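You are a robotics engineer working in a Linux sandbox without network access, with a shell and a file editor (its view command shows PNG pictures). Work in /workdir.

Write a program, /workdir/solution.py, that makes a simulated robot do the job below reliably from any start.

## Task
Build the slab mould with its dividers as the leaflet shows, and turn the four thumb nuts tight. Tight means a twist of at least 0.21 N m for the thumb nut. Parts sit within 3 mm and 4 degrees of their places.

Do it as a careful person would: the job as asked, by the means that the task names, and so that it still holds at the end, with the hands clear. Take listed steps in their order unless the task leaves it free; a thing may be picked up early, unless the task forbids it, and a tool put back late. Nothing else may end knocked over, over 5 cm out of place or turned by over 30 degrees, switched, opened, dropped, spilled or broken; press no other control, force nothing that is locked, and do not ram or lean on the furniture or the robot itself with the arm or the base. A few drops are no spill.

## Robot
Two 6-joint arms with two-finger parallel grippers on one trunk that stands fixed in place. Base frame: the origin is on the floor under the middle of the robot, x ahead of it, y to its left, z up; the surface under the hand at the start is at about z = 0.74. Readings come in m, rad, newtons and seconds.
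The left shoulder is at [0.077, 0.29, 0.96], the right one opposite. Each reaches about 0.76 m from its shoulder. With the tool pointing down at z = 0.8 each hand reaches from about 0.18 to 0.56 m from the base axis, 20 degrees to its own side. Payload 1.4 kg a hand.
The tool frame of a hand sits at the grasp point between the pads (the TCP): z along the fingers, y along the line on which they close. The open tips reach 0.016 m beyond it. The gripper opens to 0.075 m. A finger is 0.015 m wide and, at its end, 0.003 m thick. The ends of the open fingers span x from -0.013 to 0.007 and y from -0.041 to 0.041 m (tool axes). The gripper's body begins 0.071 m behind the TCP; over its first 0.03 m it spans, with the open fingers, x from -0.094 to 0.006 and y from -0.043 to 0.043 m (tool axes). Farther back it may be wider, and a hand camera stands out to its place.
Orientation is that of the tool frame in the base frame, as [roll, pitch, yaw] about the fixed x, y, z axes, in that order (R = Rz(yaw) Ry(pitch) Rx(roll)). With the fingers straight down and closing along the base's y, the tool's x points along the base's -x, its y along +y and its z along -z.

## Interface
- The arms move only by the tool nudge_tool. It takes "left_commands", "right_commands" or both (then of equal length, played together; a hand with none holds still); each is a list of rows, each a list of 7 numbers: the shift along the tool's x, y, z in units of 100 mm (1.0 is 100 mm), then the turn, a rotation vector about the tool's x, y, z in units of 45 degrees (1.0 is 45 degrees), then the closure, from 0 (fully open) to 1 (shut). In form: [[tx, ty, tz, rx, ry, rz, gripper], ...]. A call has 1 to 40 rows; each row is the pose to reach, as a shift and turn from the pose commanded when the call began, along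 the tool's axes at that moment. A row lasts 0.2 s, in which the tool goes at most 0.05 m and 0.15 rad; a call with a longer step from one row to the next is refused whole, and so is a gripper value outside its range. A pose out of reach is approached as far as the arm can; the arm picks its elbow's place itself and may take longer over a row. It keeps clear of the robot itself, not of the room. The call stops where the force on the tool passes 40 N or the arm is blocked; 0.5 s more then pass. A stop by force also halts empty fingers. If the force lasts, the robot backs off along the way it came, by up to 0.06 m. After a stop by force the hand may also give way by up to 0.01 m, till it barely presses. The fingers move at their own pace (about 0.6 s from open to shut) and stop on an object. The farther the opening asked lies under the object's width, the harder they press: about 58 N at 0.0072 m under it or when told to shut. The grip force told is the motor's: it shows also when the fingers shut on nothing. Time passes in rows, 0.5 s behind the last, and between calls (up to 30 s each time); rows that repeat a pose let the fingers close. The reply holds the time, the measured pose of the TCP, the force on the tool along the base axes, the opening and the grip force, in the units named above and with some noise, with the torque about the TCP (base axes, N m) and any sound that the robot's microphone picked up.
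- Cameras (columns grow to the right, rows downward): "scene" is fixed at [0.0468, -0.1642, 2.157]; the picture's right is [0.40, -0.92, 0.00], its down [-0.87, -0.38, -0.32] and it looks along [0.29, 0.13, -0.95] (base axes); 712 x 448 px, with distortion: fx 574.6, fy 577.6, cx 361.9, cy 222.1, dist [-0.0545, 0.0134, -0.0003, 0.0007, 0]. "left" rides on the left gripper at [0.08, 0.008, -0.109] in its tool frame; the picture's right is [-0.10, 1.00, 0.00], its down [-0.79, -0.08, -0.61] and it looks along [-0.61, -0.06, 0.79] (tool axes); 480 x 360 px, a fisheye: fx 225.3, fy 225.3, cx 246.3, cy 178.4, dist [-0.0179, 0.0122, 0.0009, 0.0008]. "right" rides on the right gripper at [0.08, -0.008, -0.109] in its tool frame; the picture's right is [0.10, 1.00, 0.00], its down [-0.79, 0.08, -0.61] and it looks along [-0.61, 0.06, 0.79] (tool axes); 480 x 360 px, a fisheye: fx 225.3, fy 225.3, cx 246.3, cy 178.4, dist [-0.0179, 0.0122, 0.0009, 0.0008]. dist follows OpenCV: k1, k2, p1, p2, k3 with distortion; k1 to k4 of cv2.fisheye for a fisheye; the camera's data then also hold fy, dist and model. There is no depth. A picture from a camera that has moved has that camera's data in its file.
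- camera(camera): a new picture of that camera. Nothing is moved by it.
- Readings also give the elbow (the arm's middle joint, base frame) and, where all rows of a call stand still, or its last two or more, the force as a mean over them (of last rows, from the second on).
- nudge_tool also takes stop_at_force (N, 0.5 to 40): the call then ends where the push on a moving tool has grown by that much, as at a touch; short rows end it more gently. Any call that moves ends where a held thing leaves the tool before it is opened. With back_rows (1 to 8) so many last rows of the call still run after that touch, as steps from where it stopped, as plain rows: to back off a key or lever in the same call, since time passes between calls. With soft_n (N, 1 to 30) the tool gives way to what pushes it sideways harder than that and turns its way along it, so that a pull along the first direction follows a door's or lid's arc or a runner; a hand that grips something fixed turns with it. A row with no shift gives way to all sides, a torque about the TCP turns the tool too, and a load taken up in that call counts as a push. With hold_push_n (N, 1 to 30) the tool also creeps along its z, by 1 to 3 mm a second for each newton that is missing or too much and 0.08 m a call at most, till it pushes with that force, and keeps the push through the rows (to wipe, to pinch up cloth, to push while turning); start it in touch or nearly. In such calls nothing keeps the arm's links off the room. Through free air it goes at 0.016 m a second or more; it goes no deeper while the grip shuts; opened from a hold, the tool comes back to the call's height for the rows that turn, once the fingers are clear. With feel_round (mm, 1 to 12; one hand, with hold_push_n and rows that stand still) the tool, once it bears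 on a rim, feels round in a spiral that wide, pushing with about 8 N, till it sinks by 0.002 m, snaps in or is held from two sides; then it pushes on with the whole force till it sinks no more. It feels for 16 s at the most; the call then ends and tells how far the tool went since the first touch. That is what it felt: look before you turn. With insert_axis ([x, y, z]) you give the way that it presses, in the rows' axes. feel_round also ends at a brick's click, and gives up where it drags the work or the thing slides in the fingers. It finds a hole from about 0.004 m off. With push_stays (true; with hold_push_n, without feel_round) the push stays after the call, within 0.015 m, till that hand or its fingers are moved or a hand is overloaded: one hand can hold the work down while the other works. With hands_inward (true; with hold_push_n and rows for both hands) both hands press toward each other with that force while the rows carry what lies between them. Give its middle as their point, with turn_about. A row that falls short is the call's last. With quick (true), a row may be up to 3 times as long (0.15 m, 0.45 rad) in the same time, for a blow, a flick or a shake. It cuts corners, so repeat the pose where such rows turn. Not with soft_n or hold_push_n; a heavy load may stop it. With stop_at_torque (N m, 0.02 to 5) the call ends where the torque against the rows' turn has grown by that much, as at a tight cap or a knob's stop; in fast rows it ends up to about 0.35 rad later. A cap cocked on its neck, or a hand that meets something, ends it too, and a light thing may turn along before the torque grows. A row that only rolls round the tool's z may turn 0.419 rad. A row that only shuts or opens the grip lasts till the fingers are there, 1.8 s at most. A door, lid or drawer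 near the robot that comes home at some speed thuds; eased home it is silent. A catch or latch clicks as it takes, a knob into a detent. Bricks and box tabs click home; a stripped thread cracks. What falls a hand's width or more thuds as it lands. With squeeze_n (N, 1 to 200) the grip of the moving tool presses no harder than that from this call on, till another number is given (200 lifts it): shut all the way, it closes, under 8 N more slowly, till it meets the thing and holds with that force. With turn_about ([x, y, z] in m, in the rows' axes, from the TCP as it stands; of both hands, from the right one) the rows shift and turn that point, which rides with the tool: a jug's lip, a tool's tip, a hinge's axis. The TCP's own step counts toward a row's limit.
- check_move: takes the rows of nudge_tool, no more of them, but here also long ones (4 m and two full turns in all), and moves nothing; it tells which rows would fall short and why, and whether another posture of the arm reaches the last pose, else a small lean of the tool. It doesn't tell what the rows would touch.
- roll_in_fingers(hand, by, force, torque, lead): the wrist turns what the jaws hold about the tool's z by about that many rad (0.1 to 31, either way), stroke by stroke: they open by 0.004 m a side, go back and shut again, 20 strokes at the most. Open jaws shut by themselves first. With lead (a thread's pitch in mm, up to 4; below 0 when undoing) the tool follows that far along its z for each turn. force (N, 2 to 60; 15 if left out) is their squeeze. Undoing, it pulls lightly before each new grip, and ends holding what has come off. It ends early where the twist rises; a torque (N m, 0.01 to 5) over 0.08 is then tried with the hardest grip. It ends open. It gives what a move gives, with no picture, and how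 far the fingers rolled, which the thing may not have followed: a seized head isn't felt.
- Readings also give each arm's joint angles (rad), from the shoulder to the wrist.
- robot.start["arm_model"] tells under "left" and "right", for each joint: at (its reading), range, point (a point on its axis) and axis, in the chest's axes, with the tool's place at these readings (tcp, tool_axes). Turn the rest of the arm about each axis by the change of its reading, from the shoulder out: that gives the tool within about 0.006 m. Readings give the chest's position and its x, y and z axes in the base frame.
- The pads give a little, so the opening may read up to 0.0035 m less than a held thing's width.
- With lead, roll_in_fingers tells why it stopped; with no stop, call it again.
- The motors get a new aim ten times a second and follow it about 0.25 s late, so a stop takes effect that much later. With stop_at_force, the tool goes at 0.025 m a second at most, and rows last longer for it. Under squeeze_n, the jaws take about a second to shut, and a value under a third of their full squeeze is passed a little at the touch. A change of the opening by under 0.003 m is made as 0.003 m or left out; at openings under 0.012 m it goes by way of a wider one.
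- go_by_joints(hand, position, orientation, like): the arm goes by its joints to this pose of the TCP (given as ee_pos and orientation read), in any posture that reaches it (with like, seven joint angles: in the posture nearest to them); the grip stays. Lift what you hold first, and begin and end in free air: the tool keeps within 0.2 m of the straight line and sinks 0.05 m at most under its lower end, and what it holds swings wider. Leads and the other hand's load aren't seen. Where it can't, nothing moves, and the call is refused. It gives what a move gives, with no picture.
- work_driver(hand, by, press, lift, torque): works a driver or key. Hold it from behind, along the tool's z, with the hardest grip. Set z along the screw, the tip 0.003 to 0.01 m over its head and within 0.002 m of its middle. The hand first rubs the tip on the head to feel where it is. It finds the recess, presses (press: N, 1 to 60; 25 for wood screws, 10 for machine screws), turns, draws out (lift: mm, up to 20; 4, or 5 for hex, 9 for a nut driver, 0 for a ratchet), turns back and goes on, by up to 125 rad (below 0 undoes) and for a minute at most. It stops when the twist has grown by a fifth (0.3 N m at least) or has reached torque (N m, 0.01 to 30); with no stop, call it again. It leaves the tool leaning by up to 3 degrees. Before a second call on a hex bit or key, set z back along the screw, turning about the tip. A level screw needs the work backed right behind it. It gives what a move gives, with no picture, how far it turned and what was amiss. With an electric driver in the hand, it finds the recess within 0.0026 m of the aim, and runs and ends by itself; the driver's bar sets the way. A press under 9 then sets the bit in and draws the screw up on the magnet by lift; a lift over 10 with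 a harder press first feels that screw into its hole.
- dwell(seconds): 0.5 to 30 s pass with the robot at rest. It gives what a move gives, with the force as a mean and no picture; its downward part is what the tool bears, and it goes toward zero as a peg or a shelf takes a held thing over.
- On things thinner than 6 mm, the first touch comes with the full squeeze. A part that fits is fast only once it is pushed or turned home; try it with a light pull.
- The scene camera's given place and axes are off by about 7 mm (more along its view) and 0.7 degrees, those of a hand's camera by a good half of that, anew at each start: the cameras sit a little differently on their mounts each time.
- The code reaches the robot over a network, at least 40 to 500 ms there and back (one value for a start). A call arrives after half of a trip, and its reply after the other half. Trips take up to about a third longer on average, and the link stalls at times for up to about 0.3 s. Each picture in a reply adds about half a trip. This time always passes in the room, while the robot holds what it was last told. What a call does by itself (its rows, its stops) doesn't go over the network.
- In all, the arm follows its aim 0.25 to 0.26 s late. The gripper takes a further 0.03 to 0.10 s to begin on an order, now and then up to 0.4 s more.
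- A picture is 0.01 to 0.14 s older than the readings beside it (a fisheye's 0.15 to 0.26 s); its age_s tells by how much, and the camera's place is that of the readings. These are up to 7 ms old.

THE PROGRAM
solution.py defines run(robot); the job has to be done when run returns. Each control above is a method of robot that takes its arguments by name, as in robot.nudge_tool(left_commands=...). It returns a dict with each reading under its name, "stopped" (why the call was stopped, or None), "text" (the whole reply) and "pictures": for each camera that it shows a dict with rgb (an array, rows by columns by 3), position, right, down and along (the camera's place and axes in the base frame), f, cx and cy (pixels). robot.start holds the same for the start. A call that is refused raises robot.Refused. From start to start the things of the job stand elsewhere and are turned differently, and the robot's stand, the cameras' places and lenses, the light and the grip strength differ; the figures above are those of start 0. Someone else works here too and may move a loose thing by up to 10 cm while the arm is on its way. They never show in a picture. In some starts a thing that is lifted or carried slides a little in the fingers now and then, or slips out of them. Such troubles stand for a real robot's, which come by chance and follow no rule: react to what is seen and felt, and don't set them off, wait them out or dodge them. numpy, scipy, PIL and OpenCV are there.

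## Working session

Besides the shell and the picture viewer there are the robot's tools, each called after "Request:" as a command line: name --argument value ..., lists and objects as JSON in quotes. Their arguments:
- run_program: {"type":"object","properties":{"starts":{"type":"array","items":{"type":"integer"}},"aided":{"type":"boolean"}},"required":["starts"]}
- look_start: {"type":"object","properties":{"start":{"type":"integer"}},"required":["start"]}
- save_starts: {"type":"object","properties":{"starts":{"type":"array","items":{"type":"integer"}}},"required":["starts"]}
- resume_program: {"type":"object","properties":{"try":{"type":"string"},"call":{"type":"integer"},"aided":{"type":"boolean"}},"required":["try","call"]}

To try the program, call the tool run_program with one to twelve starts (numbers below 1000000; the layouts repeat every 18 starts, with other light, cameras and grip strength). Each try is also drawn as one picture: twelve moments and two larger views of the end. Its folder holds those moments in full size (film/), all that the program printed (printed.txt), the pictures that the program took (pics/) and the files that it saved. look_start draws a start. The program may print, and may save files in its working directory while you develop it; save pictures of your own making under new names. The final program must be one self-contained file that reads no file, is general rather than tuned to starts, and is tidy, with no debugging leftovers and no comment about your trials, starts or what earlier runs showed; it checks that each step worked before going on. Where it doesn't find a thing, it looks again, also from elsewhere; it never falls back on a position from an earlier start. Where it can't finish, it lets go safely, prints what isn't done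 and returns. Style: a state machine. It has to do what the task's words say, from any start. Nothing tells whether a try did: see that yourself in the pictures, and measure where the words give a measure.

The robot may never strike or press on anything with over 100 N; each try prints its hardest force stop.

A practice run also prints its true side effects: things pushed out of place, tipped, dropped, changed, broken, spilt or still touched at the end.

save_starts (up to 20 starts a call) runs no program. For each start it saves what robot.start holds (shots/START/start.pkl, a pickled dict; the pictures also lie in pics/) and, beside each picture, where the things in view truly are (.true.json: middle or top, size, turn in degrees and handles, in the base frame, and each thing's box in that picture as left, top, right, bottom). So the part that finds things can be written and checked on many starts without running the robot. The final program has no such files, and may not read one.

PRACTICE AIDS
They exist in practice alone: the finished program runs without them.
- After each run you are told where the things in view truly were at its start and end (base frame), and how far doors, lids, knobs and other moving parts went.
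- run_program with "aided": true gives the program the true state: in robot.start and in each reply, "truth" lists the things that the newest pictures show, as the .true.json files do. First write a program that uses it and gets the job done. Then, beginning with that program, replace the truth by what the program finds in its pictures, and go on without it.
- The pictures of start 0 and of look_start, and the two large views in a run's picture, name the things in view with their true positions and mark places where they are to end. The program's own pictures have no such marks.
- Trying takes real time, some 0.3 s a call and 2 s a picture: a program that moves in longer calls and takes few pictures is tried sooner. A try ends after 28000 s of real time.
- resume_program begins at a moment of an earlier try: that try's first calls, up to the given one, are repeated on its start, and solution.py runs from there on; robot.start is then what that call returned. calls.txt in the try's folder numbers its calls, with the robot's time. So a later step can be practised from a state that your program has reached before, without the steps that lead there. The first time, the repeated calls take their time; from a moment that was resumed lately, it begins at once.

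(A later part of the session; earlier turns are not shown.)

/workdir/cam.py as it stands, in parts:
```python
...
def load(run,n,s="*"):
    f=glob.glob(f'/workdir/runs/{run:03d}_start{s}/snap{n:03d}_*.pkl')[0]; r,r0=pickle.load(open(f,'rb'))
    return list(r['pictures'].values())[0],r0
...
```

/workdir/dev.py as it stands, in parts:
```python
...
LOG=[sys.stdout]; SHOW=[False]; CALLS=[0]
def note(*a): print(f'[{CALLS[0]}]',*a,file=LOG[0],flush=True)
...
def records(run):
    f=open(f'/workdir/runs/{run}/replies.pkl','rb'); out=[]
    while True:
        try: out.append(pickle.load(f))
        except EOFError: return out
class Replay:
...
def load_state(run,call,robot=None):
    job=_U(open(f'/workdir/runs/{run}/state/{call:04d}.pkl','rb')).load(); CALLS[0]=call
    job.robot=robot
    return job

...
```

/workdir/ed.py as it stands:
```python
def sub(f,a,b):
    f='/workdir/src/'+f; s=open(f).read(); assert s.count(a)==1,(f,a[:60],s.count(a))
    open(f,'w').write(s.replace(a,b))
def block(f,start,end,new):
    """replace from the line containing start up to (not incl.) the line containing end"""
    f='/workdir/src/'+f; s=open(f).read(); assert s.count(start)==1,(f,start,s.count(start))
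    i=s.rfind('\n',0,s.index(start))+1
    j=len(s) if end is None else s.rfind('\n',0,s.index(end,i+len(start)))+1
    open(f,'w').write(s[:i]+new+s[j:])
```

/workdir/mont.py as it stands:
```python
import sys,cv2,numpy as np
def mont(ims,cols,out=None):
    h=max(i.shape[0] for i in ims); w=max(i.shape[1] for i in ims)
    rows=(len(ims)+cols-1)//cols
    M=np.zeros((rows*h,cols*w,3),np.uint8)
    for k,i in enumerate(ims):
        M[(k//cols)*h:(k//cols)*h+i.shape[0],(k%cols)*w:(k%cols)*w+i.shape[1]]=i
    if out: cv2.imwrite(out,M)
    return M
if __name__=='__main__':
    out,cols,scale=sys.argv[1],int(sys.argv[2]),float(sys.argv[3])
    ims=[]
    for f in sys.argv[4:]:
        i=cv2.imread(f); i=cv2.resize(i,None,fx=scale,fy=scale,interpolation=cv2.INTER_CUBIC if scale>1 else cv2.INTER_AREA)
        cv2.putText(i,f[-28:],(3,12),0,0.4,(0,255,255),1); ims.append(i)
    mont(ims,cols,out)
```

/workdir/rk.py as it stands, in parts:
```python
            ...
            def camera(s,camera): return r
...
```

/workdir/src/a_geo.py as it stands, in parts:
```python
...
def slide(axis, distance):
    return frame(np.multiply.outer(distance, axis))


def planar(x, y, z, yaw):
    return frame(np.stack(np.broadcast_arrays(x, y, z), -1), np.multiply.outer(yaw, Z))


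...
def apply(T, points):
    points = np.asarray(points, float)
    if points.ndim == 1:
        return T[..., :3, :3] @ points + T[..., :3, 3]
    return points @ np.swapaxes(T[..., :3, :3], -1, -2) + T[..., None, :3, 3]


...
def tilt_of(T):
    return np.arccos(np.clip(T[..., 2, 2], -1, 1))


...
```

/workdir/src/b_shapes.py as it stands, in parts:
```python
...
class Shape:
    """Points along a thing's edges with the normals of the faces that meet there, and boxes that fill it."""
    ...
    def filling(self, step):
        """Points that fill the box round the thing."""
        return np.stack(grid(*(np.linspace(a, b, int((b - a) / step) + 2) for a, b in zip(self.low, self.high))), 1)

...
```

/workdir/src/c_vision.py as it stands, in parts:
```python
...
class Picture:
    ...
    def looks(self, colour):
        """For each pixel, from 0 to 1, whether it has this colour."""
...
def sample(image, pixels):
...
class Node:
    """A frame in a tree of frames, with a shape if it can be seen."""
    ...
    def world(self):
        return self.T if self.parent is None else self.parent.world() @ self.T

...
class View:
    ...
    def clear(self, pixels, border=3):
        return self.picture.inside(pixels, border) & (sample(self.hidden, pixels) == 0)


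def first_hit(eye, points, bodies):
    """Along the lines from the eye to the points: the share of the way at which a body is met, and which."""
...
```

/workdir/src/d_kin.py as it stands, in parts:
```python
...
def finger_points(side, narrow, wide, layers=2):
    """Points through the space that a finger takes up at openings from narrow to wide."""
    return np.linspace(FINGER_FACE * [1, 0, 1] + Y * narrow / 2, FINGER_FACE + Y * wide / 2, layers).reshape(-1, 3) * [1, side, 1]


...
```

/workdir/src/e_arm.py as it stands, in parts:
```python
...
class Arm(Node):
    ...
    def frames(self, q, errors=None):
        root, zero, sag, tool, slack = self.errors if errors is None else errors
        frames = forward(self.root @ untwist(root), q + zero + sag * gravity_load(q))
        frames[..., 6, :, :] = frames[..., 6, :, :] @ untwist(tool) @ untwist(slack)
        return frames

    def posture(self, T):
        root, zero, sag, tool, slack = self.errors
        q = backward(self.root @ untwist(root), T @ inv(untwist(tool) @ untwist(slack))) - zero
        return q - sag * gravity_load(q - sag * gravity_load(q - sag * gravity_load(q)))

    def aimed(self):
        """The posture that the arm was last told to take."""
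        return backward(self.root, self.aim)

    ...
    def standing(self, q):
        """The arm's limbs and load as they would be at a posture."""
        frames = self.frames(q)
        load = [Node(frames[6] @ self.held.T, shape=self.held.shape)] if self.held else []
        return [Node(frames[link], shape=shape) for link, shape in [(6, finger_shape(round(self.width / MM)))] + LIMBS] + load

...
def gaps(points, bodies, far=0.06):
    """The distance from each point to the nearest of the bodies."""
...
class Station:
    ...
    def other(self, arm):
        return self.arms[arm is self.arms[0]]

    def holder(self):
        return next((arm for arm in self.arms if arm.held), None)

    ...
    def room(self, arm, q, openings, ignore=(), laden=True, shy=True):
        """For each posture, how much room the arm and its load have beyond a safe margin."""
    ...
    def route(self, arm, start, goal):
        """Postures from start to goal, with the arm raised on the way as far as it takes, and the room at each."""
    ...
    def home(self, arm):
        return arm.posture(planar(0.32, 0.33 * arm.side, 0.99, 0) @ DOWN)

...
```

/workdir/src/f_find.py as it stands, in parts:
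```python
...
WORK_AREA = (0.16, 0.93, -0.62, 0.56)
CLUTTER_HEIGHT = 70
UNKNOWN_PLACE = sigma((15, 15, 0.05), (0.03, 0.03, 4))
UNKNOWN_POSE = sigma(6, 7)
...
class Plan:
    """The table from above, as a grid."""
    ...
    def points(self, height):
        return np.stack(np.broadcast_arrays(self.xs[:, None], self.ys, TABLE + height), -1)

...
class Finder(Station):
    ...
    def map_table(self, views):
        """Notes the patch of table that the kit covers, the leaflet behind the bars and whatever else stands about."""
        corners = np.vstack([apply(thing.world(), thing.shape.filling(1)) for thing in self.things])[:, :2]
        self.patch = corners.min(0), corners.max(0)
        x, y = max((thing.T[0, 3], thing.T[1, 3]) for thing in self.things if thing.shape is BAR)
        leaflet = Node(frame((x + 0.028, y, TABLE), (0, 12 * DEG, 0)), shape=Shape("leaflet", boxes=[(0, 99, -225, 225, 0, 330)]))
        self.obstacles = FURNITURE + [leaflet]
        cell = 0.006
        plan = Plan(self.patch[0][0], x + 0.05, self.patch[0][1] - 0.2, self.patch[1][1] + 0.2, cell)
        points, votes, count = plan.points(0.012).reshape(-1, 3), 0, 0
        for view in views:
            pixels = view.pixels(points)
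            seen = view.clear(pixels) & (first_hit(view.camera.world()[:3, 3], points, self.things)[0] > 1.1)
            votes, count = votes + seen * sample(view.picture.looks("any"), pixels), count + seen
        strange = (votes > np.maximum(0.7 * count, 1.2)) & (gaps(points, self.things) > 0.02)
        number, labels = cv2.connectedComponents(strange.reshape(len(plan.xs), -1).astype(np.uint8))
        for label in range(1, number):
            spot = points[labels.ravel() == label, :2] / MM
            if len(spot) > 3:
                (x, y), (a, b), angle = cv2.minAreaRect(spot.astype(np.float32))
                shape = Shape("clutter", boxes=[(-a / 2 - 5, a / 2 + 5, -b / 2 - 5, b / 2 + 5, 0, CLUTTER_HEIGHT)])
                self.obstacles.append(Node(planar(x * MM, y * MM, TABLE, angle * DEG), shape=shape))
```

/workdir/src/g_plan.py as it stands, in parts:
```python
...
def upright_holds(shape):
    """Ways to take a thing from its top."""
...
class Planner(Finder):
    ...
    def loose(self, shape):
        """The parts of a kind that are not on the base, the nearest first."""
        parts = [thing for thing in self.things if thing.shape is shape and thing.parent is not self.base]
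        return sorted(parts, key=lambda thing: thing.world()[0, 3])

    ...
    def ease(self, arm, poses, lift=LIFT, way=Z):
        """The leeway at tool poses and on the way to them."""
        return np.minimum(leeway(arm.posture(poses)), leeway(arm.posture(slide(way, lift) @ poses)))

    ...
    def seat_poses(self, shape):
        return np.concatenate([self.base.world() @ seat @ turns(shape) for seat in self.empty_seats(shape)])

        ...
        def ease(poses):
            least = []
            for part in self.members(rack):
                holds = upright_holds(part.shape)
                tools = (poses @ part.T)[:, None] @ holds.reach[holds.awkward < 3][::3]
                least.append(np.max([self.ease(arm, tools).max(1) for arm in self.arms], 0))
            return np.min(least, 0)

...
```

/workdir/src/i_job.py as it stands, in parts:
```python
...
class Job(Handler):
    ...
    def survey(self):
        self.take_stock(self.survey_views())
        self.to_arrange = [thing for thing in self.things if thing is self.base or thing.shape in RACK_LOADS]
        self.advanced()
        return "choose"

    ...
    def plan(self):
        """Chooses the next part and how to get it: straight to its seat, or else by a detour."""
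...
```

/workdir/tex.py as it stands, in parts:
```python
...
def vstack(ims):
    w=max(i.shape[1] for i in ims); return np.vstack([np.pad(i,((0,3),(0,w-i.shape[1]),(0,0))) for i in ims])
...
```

View /workdir/v/c.png

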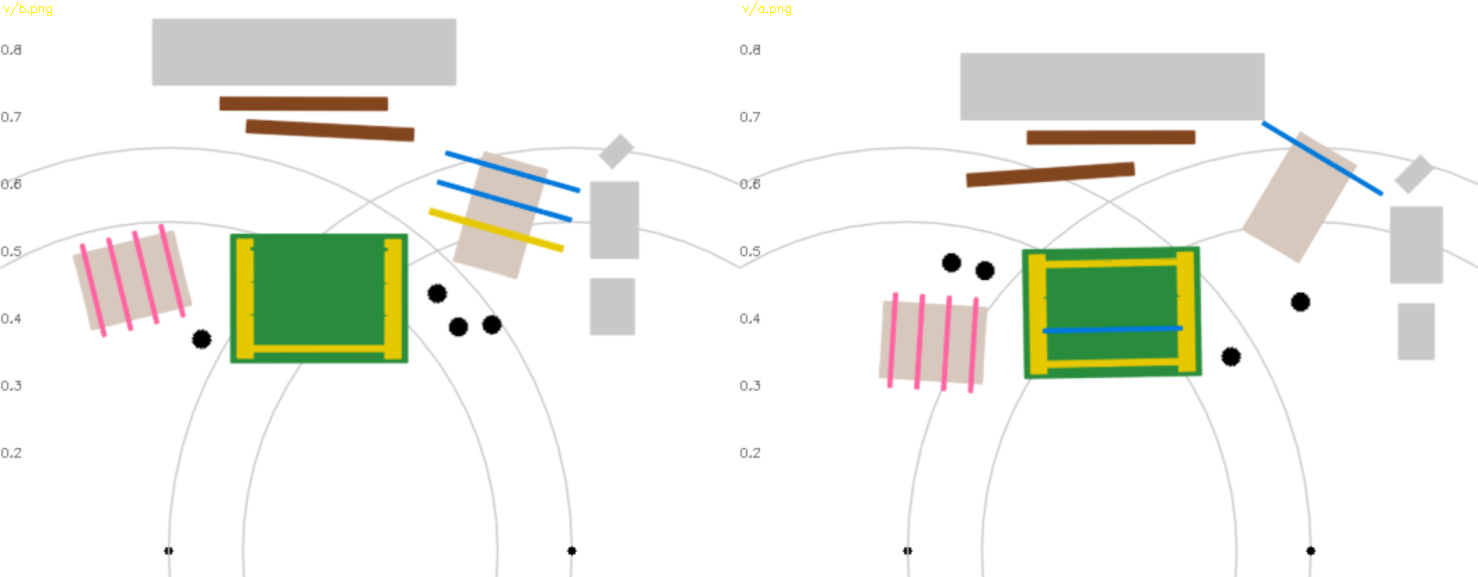

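```bash
cd /workdir && export OMP_NUM_THREADS=1 OPENBLAS_NUM_THREADS=1; cat >> dev.py <<'EOF'
def blocker(job,arm,q,openings,ignore=(),laden=False,shy=False):
    """(room, limb, body) of the tightest pair"""
    q=np.atleast_2d(q); frames=arm.frames(q); out=[]
    near=np.vstack([finger_points(s,min(openings),max(openings),4) for s in (-1,1)])
    groups=[('fingers',apply(frames[:,6],near),np.interp(-near[:,2],(0,0.07),(0.0004,0.004)))]+[(sh.name,apply(frames[:,l],c),0.006) for (l,sh),c in zip(LIMBS,LIMB_POINTS)]
    if laden and arm.held: groups.append(('load',apply(frames[:,6],apply(arm.held.T,arm.held.shape.filling(0.012))),0))
    o=job.other(arm)
    for name,p,m in groups:
        for b in job.things+job.obstacles+(o.standing(o.q) if shy else []):
            if b is not arm.held and b not in ignore: out.append((round(float((gaps(p,[b])-m).min())*1e3,1),name,b.shape.name))
    return min(out)
EOF
cat > t26.py <<'EOF'
from dev import *
job=load_state(sys.argv[1],int(sys.argv[2])); job.to_arrange=[]
shape=job.due()
for p in job.loose(shape):
    h=upright_holds(shape); T=p.world(); seats=job.seat_poses(shape)
    for a in job.arms:
        s=job.ease(a,T@h.reach); E=job.ease(a,seats[:,None]@h.hold,HOVER[shape]); m=np.minimum(s,E.max(0))
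        print(a.hand,s.max().round(2),m.max().round(2))
        for g in sorted(np.flatnonzero(m>0.0),key=lambda g:h.awkward[g])[:int(sys.argv[3])]:
            q=a.posture(slide(Z,np.linspace(0,LIFT,3))@T@h.reach[g]); q2=a.posture(slide(Z,np.linspace(0,HOVER[shape],3))@seats[E[:,g].argmax()]@h.hold[g])
            print(round(h.awkward[g],1),'along',round(h.hold[g][0,3]/MM),'tilt',round(180-tilt_of(h.hold[g])/DEG),s[g].round(2),E[:,g].max().round(2),blocker(job,a,q,(h.span[g],h.opening[g]),[p]),blocker(job,a,q2,(h.span[g],h.span[g]+0.013),[p]))
EOF
python3 t26.py 016_start5 222 22; python3 t26.py 016_start2 264 12
```

```text
left -0.63 -0.63
right 0.93 0.65
1.2 along 21 tilt 35 0.85 0.03 (-12.7, 'camera', 'clutter') (11.3, 'camera', 'base')
1.4 along 4 tilt 40 0.93 0.08 (-15.2, 'camera', 'clutter') (-0.3, 'camera', 'base')
1.4 along 13 tilt 40 0.92 0.12 (-22.5, 'camera', 'clutter') (4.7, 'camera', 'base')
1.4 along -5 tilt 40 0.91 0.03 (-13.9, 'camera', 'clutter') (-2.0, 'stalk', 'base')
1.4 along 30 tilt 35 0.85 0.07 (-12.7, 'camera', 'clutter') (19.1, 'camera', 'base')
1.6 along 22 tilt 40 0.92 0.16 (-25.6, 'camera', 'clutter') (12.8, 'camera', 'base')
1.8 along 4 tilt 45 0.85 0.21 (-23.6, 'camera', 'clutter') (-1.0, 'stalk', 'base')
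1.8 along 39 tilt 35 0.84 0.11 (-12.7, 'camera', 'clutter') (21.8, 'fingers', 'base')
1.8 along 30 tilt 40 0.9 0.2 (-24.2, 'camera', 'clutter') (21.4, 'camera', 'base')
1.8 along 13 tilt 45 0.84 0.25 (-26.3, 'camera', 'clutter') (5.3, 'stalk', 'base')
1.8 along -5 tilt 45 0.85 0.17 (-19.4, 'camera', 'clutter') (-0.9, 'stalk', 'base')
1.9 along 47 tilt 30 0.78 0.02 (-0.0, 'camera', 'clutter') (21.7, 'fingers', 'base')
2.0 along 22 tilt 45 0.84 0.29 (-26.6, 'camera', 'clutter') (13.4, 'stalk', 'base')
2.0 along -13 tilt 45 0.86 0.13 (-15.9, 'camera', 'clutter') (-8.6, 'stalk', 'base')
2.1 along 39 tilt 40 0.88 0.23 (-21.8, 'camera', 'clutter') (17.6, 'gripper', 'base')
2.2 along 31 tilt 45 0.83 0.33 (-26.8, 'camera', 'clutter') (17.4, 'stalk', 'base')
2.2 along -22 tilt 45 0.86 0.09 (-9.8, 'camera', 'clutter') (-10.2, 'camera', 'end wall')
2.2 along 48 tilt 35 0.83 0.15 (-12.6, 'camera', 'clutter') (18.3, 'gripper', 'base')
2.2 along 5 tilt 50 0.76 0.35 (-25.9, 'camera', 'clutter') (-1.2, 'stalk', 'base')
2.3 along 13 tilt 50 0.75 0.39 (-26.3, 'camera', 'clutter') (2.7, 'camera', 'end wall')
2.3 along -4 tilt 50 0.77 0.31 (-25.4, 'camera', 'clutter') (-7.9, 'stalk', 'base')
2.4 along 22 tilt 50 0.75 0.42 (-26.8, 'camera', 'clutter') (7.5, 'stalk', 'base')
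left -2.6 -2.6
right 0.26 0.26
1.0 along 11 tilt 25 0.02 0.01 (-6.9, 'gripper', 'clutter') (-5.0, 'gripper', 'base')
1.1 along 29 tilt 20 0.0 0.04 (1.1, 'fingers', 'clutter') (6.1, 'gripper', 'base')
1.2 along 20 tilt 25 0.04 0.04 (-6.9, 'gripper', 'clutter') (-0.9, 'gripper', 'base')
1.4 along 13 tilt 40 0.01 0.89 (-24.6, 'camera', 'clutter') (15.7, 'camera', 'end wall')
1.4 along 29 tilt 25 0.06 0.06 (-7.3, 'gripper', 'clutter') (-1.1, 'gripper', 'base')
1.5 along 37 tilt 20 0.02 0.06 (0.3, 'fingers', 'clutter') (6.5, 'gripper', 'base')
1.6 along 22 tilt 40 0.03 0.89 (-26.7, 'camera', 'clutter') (21.6, 'camera', 'base')
1.8 along 4 tilt 45 0.07 0.84 (-25.7, 'camera', 'clutter') (2.7, 'camera', 'end wall')
1.8 along 38 tilt 25 0.08 0.08 (-7.6, 'gripper', 'clutter') (2.8, 'gripper', 'base')
1.8 along 30 tilt 40 0.05 0.88 (-26.7, 'camera', 'clutter') (21.8, 'fingers', 'base')
1.8 along 13 tilt 45 0.09 0.83 (-30.2, 'camera', 'clutter') (10.4, 'camera', 'end wall')
1.8 along -5 tilt 45 0.05 0.85 (-20.5, 'camera', 'clutter') (-0.2, 'camera', 'end wall')
```

```bash
cd /workdir && export OMP_NUM_THREADS=1 OPENBLAS_NUM_THREADS=1; python3 - <<'EOF'
from dev import *
ims=[]
for run in ['016_start5','016_start2','016_start0']:
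    R=records(run)
    for i in (10,12):
        ims.append(cv2.resize((np.clip(R[i][2]['pictures']['right']['rgb']/255*1.4,0,1)**0.8*255)[...,::-1].astype('u1'),None,fx=1.5,fy=1.5,interpolation=cv2.INTER_CUBIC))
mont(ims,2,'v/a.png')
ims=[]
for n in range(18):
    im=pickle.load(open(f'shots/{n}/start.pkl','rb'))['pictures']['scene']['rgb'][...,::-1]
    ims.append(cv2.resize(im[20:,150:],None,fx=0.6,fy=0.6,interpolation=cv2.INTER_AREA))
mont(ims,5,'v/b.png')
EOF
```

```text
(no output)
```

View /workdir/v/a.png

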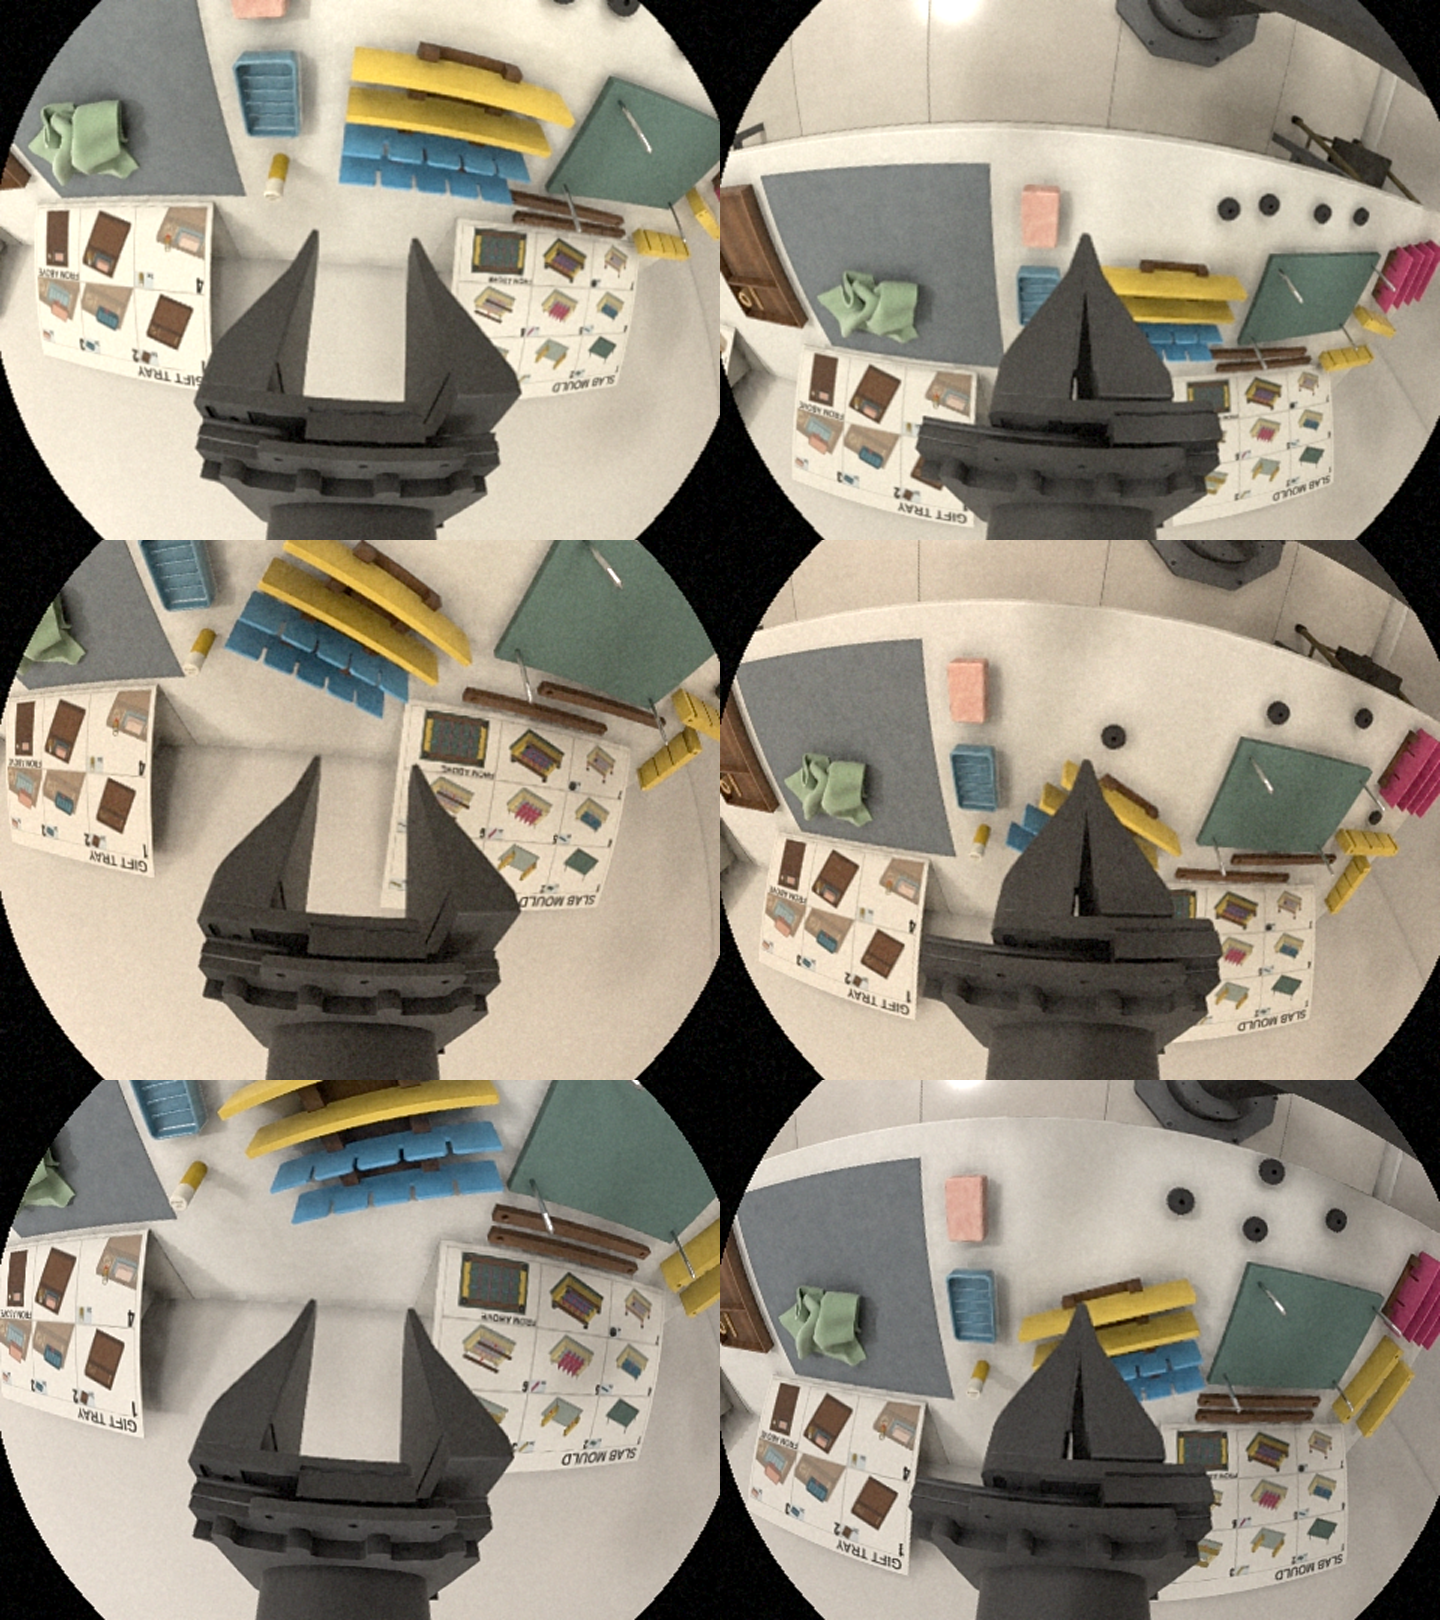

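View /workdir/v/b.png

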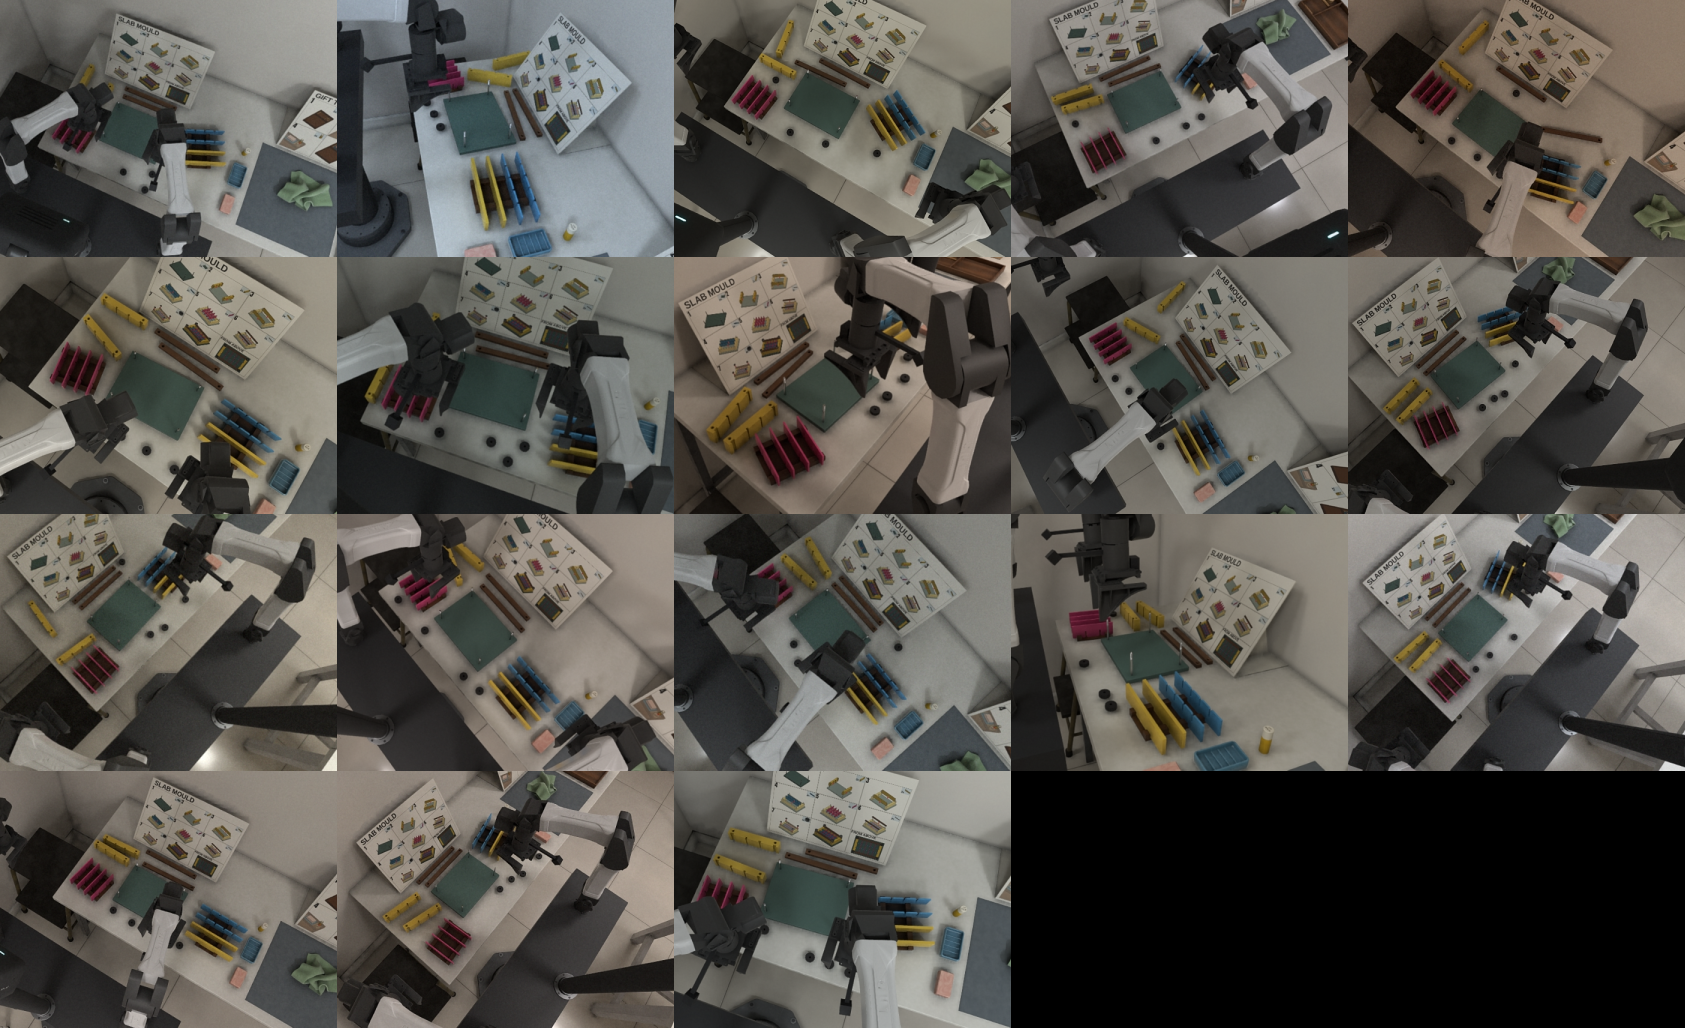

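```bash
cd /workdir && export OMP_NUM_THREADS=1 OPENBLAS_NUM_THREADS=1; python3 - <<'EOF'
from ed import *
sub('f_find.py','CLUTTER_HEIGHT = 70\n','')
block('f_find.py','        cell = 0.006\n',None,'''        plan = Plan(self.patch[0][0], x + 0.05, self.patch[0][1] - 0.2, self.patch[1][1] + 0.2, 0.006)
        floor = plan.points(0.012).reshape(-1, 3)
        strange = self.coloured(floor, views) & (gaps(floor, self.things) > 0.02)
        number, labels = cv2.connectedComponents(strange.reshape(len(plan.xs), -1).astype(np.uint8))
        spots = [floor[labels.ravel() == label] for label in range(1, number)]
        self.obstacles += [self.clutter(spot, views) for spot in spots if len(spot) > 3]

    def coloured(self, points, views):
        """Whether the views agree that something other than the table or the kit is at each point."""
        votes = count = 0
        for view in views:
            pixels = view.pixels(points)
            seen = view.clear(pixels) & (first_hit(view.camera.world()[:3, 3], points, self.things)[0] > 1.1)
            votes, count = votes + seen * sample(view.picture.looks("any"), pixels), count + seen
        return votes > np.maximum(0.8 * count, 1.2)

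    def clutter(self, spot, views):
        """A box round a strange thing. It ends where the views cease to agree; a slim thing may have a pale cap."""
        (x, y), (a, b), angle = cv2.minAreaRect((spot[:, :2] / MM).astype(np.float32))
        height = 12
        while height < 150 and self.coloured(spot + Z * (height - 8) * MM, views).mean() > 0.75:
            height += 4
        note("clutter", round(x), round(y), round(a), round(b), height)  #dbg
        height = height + 4 if min(a, b) > 30 else max(height + 30, 70)
        shape = Shape("clutter", boxes=[(-a / 2 - 5, a / 2 + 5, -b / 2 - 5, b / 2 + 5, 0, height)])
        return Node(planar(x * MM, y * MM, TABLE, angle * DEG), shape=shape)
''')
EOF
cat > t27.py <<'EOF'
# replay the survey of earlier runs
from dev import *
import io
for run in sys.argv[1:]:
    LOG[0]=io.StringIO()
    job=Job(Replay(run)); t0=time.time()
    try: job.survey()
    except (Trouble,EOFError) as e: print('TROUBLE',e)
    print(run,round(time.time()-t0),job.base.T[:2,3].round(3),' | '.join(l.split('clutter')[1] for l in LOG[0].getvalue().split('\n') if 'clutter' in l),flush=True)
EOF
ls runs | tr '\n' ' '; python3 t27.py 016_start0 016_start2 & python3 t27.py 016_start5 016_start15; wait
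```

```text
002_start1 003_start0 004_start0 005_start13 005_start3 006_start13 007_start3 008_start13 009_start13 010_start1 010_start11 010_start15 010_start4 010_start6 010_start8 011_start11 012_start11 013_start11 014_start0 014_start12 014_start15 014_start5 015_start1 015_start10 015_start12 015_start15 015_start2 015_start3 015_start4 015_start5 015_start6 015_start7 015_start8 015_start9 016_start0 016_start15 016_start2 016_start5 016_start5 12 [0.542 0.104]  425 -361 42 72 24 |  551 -364 60 96 24 |  656 -364 13 30 28
016_start0 18 [ 0.457 -0.008]  327 -465 36 66 24 |  453 -471 60 90 28 |  557 -470 17 38 20
016_start15 13 [ 0.541 -0.098]  428 -560 42 72 24 |  557 -563 60 102 24
016_start2 12 [0.496 0.005]  388 -458 42 72 20 |  517 -461 60 102 24 |  619 -458 19 46 12
```

```bash
cd /workdir && export OMP_NUM_THREADS=1 OPENBLAS_NUM_THREADS=1; sed -n '/^\[314\]/,/^\[358\]/p' runs/016_start15/log.txt | cut -c1-200 | grep -v "nudge_tool\|still mov"; python3 - <<'EOF'
from dev import *
for c in (340,344,348):
    job=load_state('016_start15',c)
    print(c,job.state)
    for a in job.arms:
        print(a.hand,a.held and a.held.shape.name,a.T[:3,3].round(3),a.q.round(2),a.aimed().round(2),job.room(a,a.aimed(),[a.width]).round(4),blocker(job,a,a.aimed(),[a.width],laden=True,shy=True), 'home',job.room(a,job.home(a),[a.width]).round(4), job.route(a,a.aimed(),job.home(a)) is not None)
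EOF
```

```text
[314] TROUBLE fit the side wall does not go in 
[314] == recover t 500.1
[317] == choose t 504.7
[317] == carry t 504.7
[317] == pass_on t 504.7
[317] hand-over left cost 9.7 [420. 136. 979. -12. -51. 128.] along 75 tilt 50
[321] fit 1.7 side :0.57/79 rack:0.44/78 short:0.69/88 short:0.50/11
[323] fit 3.0 side :0.38/81 rack:0.56/57
[323]   poor [('side wall', 1.0)]
[323] fit 3.0 rack:0.56/57
[323] fit 2.0 side :0.64/78 rack:0.56/57
[324]     miss [0.6 0.2 0.2] [0.7 0.2 0.2] [ -8.  -5.  11. -17.   6.  12.]
[325] gripped [7.2]
[329] fit 0.8 side :0.40/60 rack:0.72/57 short:0.50/11
[329] == carry t 535.0
[329] == pass_on t 535.0
[329] hand-over right cost 4.8 [ 430. -107.  974.  -46.  -41.  127.] along -20 tilt 20
[332] fit 1.5 side :0.91/95
[334] fit 1.5 base:0.71/213 side :0.91/117 end w:0.66/173
[335]     miss [-3.9  1.6 -0.6] [4.  1.7 0.7] [ 22.  -1.  41. -79.  -5.  38.]
[336]     miss [ 0.   0.7 -0.3] [0.  0.7 0.3] [ 21.  -1.  37. -73.  -6.  33.]
[337] gripped [7.2]
[339] TROUBLE pass_on the left arm has no free way 
[339] == recover t 555.5
[340] == choose t 557.4
[340] == carry t 557.4
[340] == fit t 557.4
[340] TROUBLE fit the right arm has no free way 
[340] == recover t 557.4
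[341] == choose t 559.4
[341] == carry t 559.4
[341] == fit t 559.4
[341] TROUBLE fit the right arm has no free way 
[341] == recover t 559.4
[342] == choose t 561.5
[342] == carry t 561.5
[342] == fit t 561.5
[342] TROUBLE fit the right arm has no free way 
[342] == recover t 561.5
[343] == choose t 563.6
[343] == carry t 563.6
[343] == fit t 563.6
[343] TROUBLE fit the right arm has no free way 
[343] == recover t 563.6
[344] == choose t 565.6
[344] == carry t 565.6
[344] == fit t 565.6
[346] viewpoint left 1.48 [-0.81  0.22  1.87  0.08  0.18  1.17]
[347] TROUBLE fit the left arm has no free way 
[347] == recover t 579.5
[348] == choose t 581.3
[348] == carry t 581.3
[348] == fit t 581.3
[349] viewpoint left 1.67 [-0.79  0.33  1.79  0.05  0.27  0.92]
[350] TROUBLE fit the left arm has no free way 
[350] == recover t 591.2
[351] == choose t 593.0
[351] == carry t 593.0
[351] == fit t 593.0
[352] viewpoint left 1.85 [-0.99  0.73  1.64 -0.11  0.74  1.57]
[353] TROUBLE fit the left arm has no free way 
[353] == recover t 602.8
[354] == choose t 604.5
[354] == carry t 604.5
[354] == fit t 604.5
[355] viewpoint left 1.52 [-0.95  0.47  2.06 -0.76  0.51  1.59]
[356] TROUBLE fit the left arm has no free way 
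[356] == recover t 614.6
[357] == choose t 616.4
[357] == carry t 616.4
[357] == fit t 616.4
[358] viewpoint left 1.67 [-0.81  0.37  1.75  0.26  0.2   1.17]
340 recover
left None [ 0.312 -0.037  0.986] [-1.27  0.12  2.11 -0.42  0.87  0.53] [-1.28  0.12  2.11 -0.43  0.88  0.54] -0.0059 (-5.9, 'wrist link', 'furniture') home 0.04 False
right side wall [ 0.418 -0.14   1.006] [0.15 0.1  1.58 0.89 0.44 0.9 ] [0.18 0.1  1.62 0.83 0.44 0.93] -0.004 (16.0, 'load', 'fingers') home 0.04 False
344 fit
left None [ 0.319 -0.033  0.99 ] [-1.25  0.1   2.1  -0.38  0.85  0.51] [-1.25  0.1   2.1  -0.39  0.85  0.52] 0.0004 (0.4, 'wrist link', 'furniture') home 0.04 False
right side wall [ 0.416 -0.175  1.027] [0.08 0.14 1.4  1.16 0.41 0.78] [0.1  0.13 1.44 1.1  0.42 0.8 ] 0.0069 (26.9, 'load', 'fingers') home 0.04 True
348 fit
left None [ 0.32  -0.032  0.991] [-1.24  0.09  2.1  -0.36  0.84  0.51] [-1.25  0.09  2.1  -0.38  0.85  0.51] 0.0017 (1.7, 'wrist link', 'furniture') home 0.04 False
right side wall [ 0.322 -0.347  1.011] [-0.13  0.19  1.27  1.72 -0.05 -0.13] [-0.12  0.17  1.33  1.67 -0.03 -0.12] 0.04 (54.0, 'camera', 'base') home 0.04 True
```

```bash
cd /workdir && export OMP_NUM_THREADS=1 OPENBLAS_NUM_THREADS=1; cat > t28.py <<'EOF'
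from dev import *
job=load_state('016_start5',231); self=job
giver=job.holder(); seats=job.seat_poses(giver.held.shape)
part, taker, holds = giver.held, self.other(giver), upright_holds(giver.held.shape)
some = np.flatnonzero((holds.awkward < 6) & (holds.opening == holds.opening.min()))
hand = np.vstack([finger_points(side, holds.span[0], holds.opening.min()) for side in (-1, 1)] + LIMB_POINTS[:4])
gap = gaps(apply(part.world() @ holds.hold[some], hand), giver.standing(giver.q)[:5]).min(1)
print(len(some),(gap>0.004).sum(),gap.max())
for g,d in zip(some[gap>0],gap[gap>0]): print(round(holds.hold[g][0,3]/MM),round(180-tilt_of(holds.hold[g])/DEG),holds.hold[g][:3,0].round(1),holds.hold[g][:3,2].round(1),round(d/MM),holds.awkward[g].round(1))
print(inv(part.T).round(2))
EOF
python3 t28.py
```

```text
656 3 0.014053397580225531
-84 40 [-0.8  0.  -0.6] [ 0.6  0.  -0.8] 2 5.3
-84 45 [-0.7  0.  -0.7] [ 0.7  0.  -0.7] 12 5.7
-75 45 [-0.7  0.  -0.7] [ 0.7  0.  -0.7] 4 4.9
-75 50 [-0.6  0.  -0.8] [ 0.8  0.  -0.6] 14 5.4
-67 50 [-0.6  0.  -0.8] [ 0.8  0.  -0.6] 6 4.6
-91 25 [ 0.9 -0.   0.4] [ 0.4 -0.  -0.9] 1 5.9
[[ 0.96  0.   -0.27  0.01]
 [-0.   -1.   -0.    0.  ]
 [-0.27  0.   -0.96  0.03]
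 [ 0.    0.    0.    1.  ]]
```

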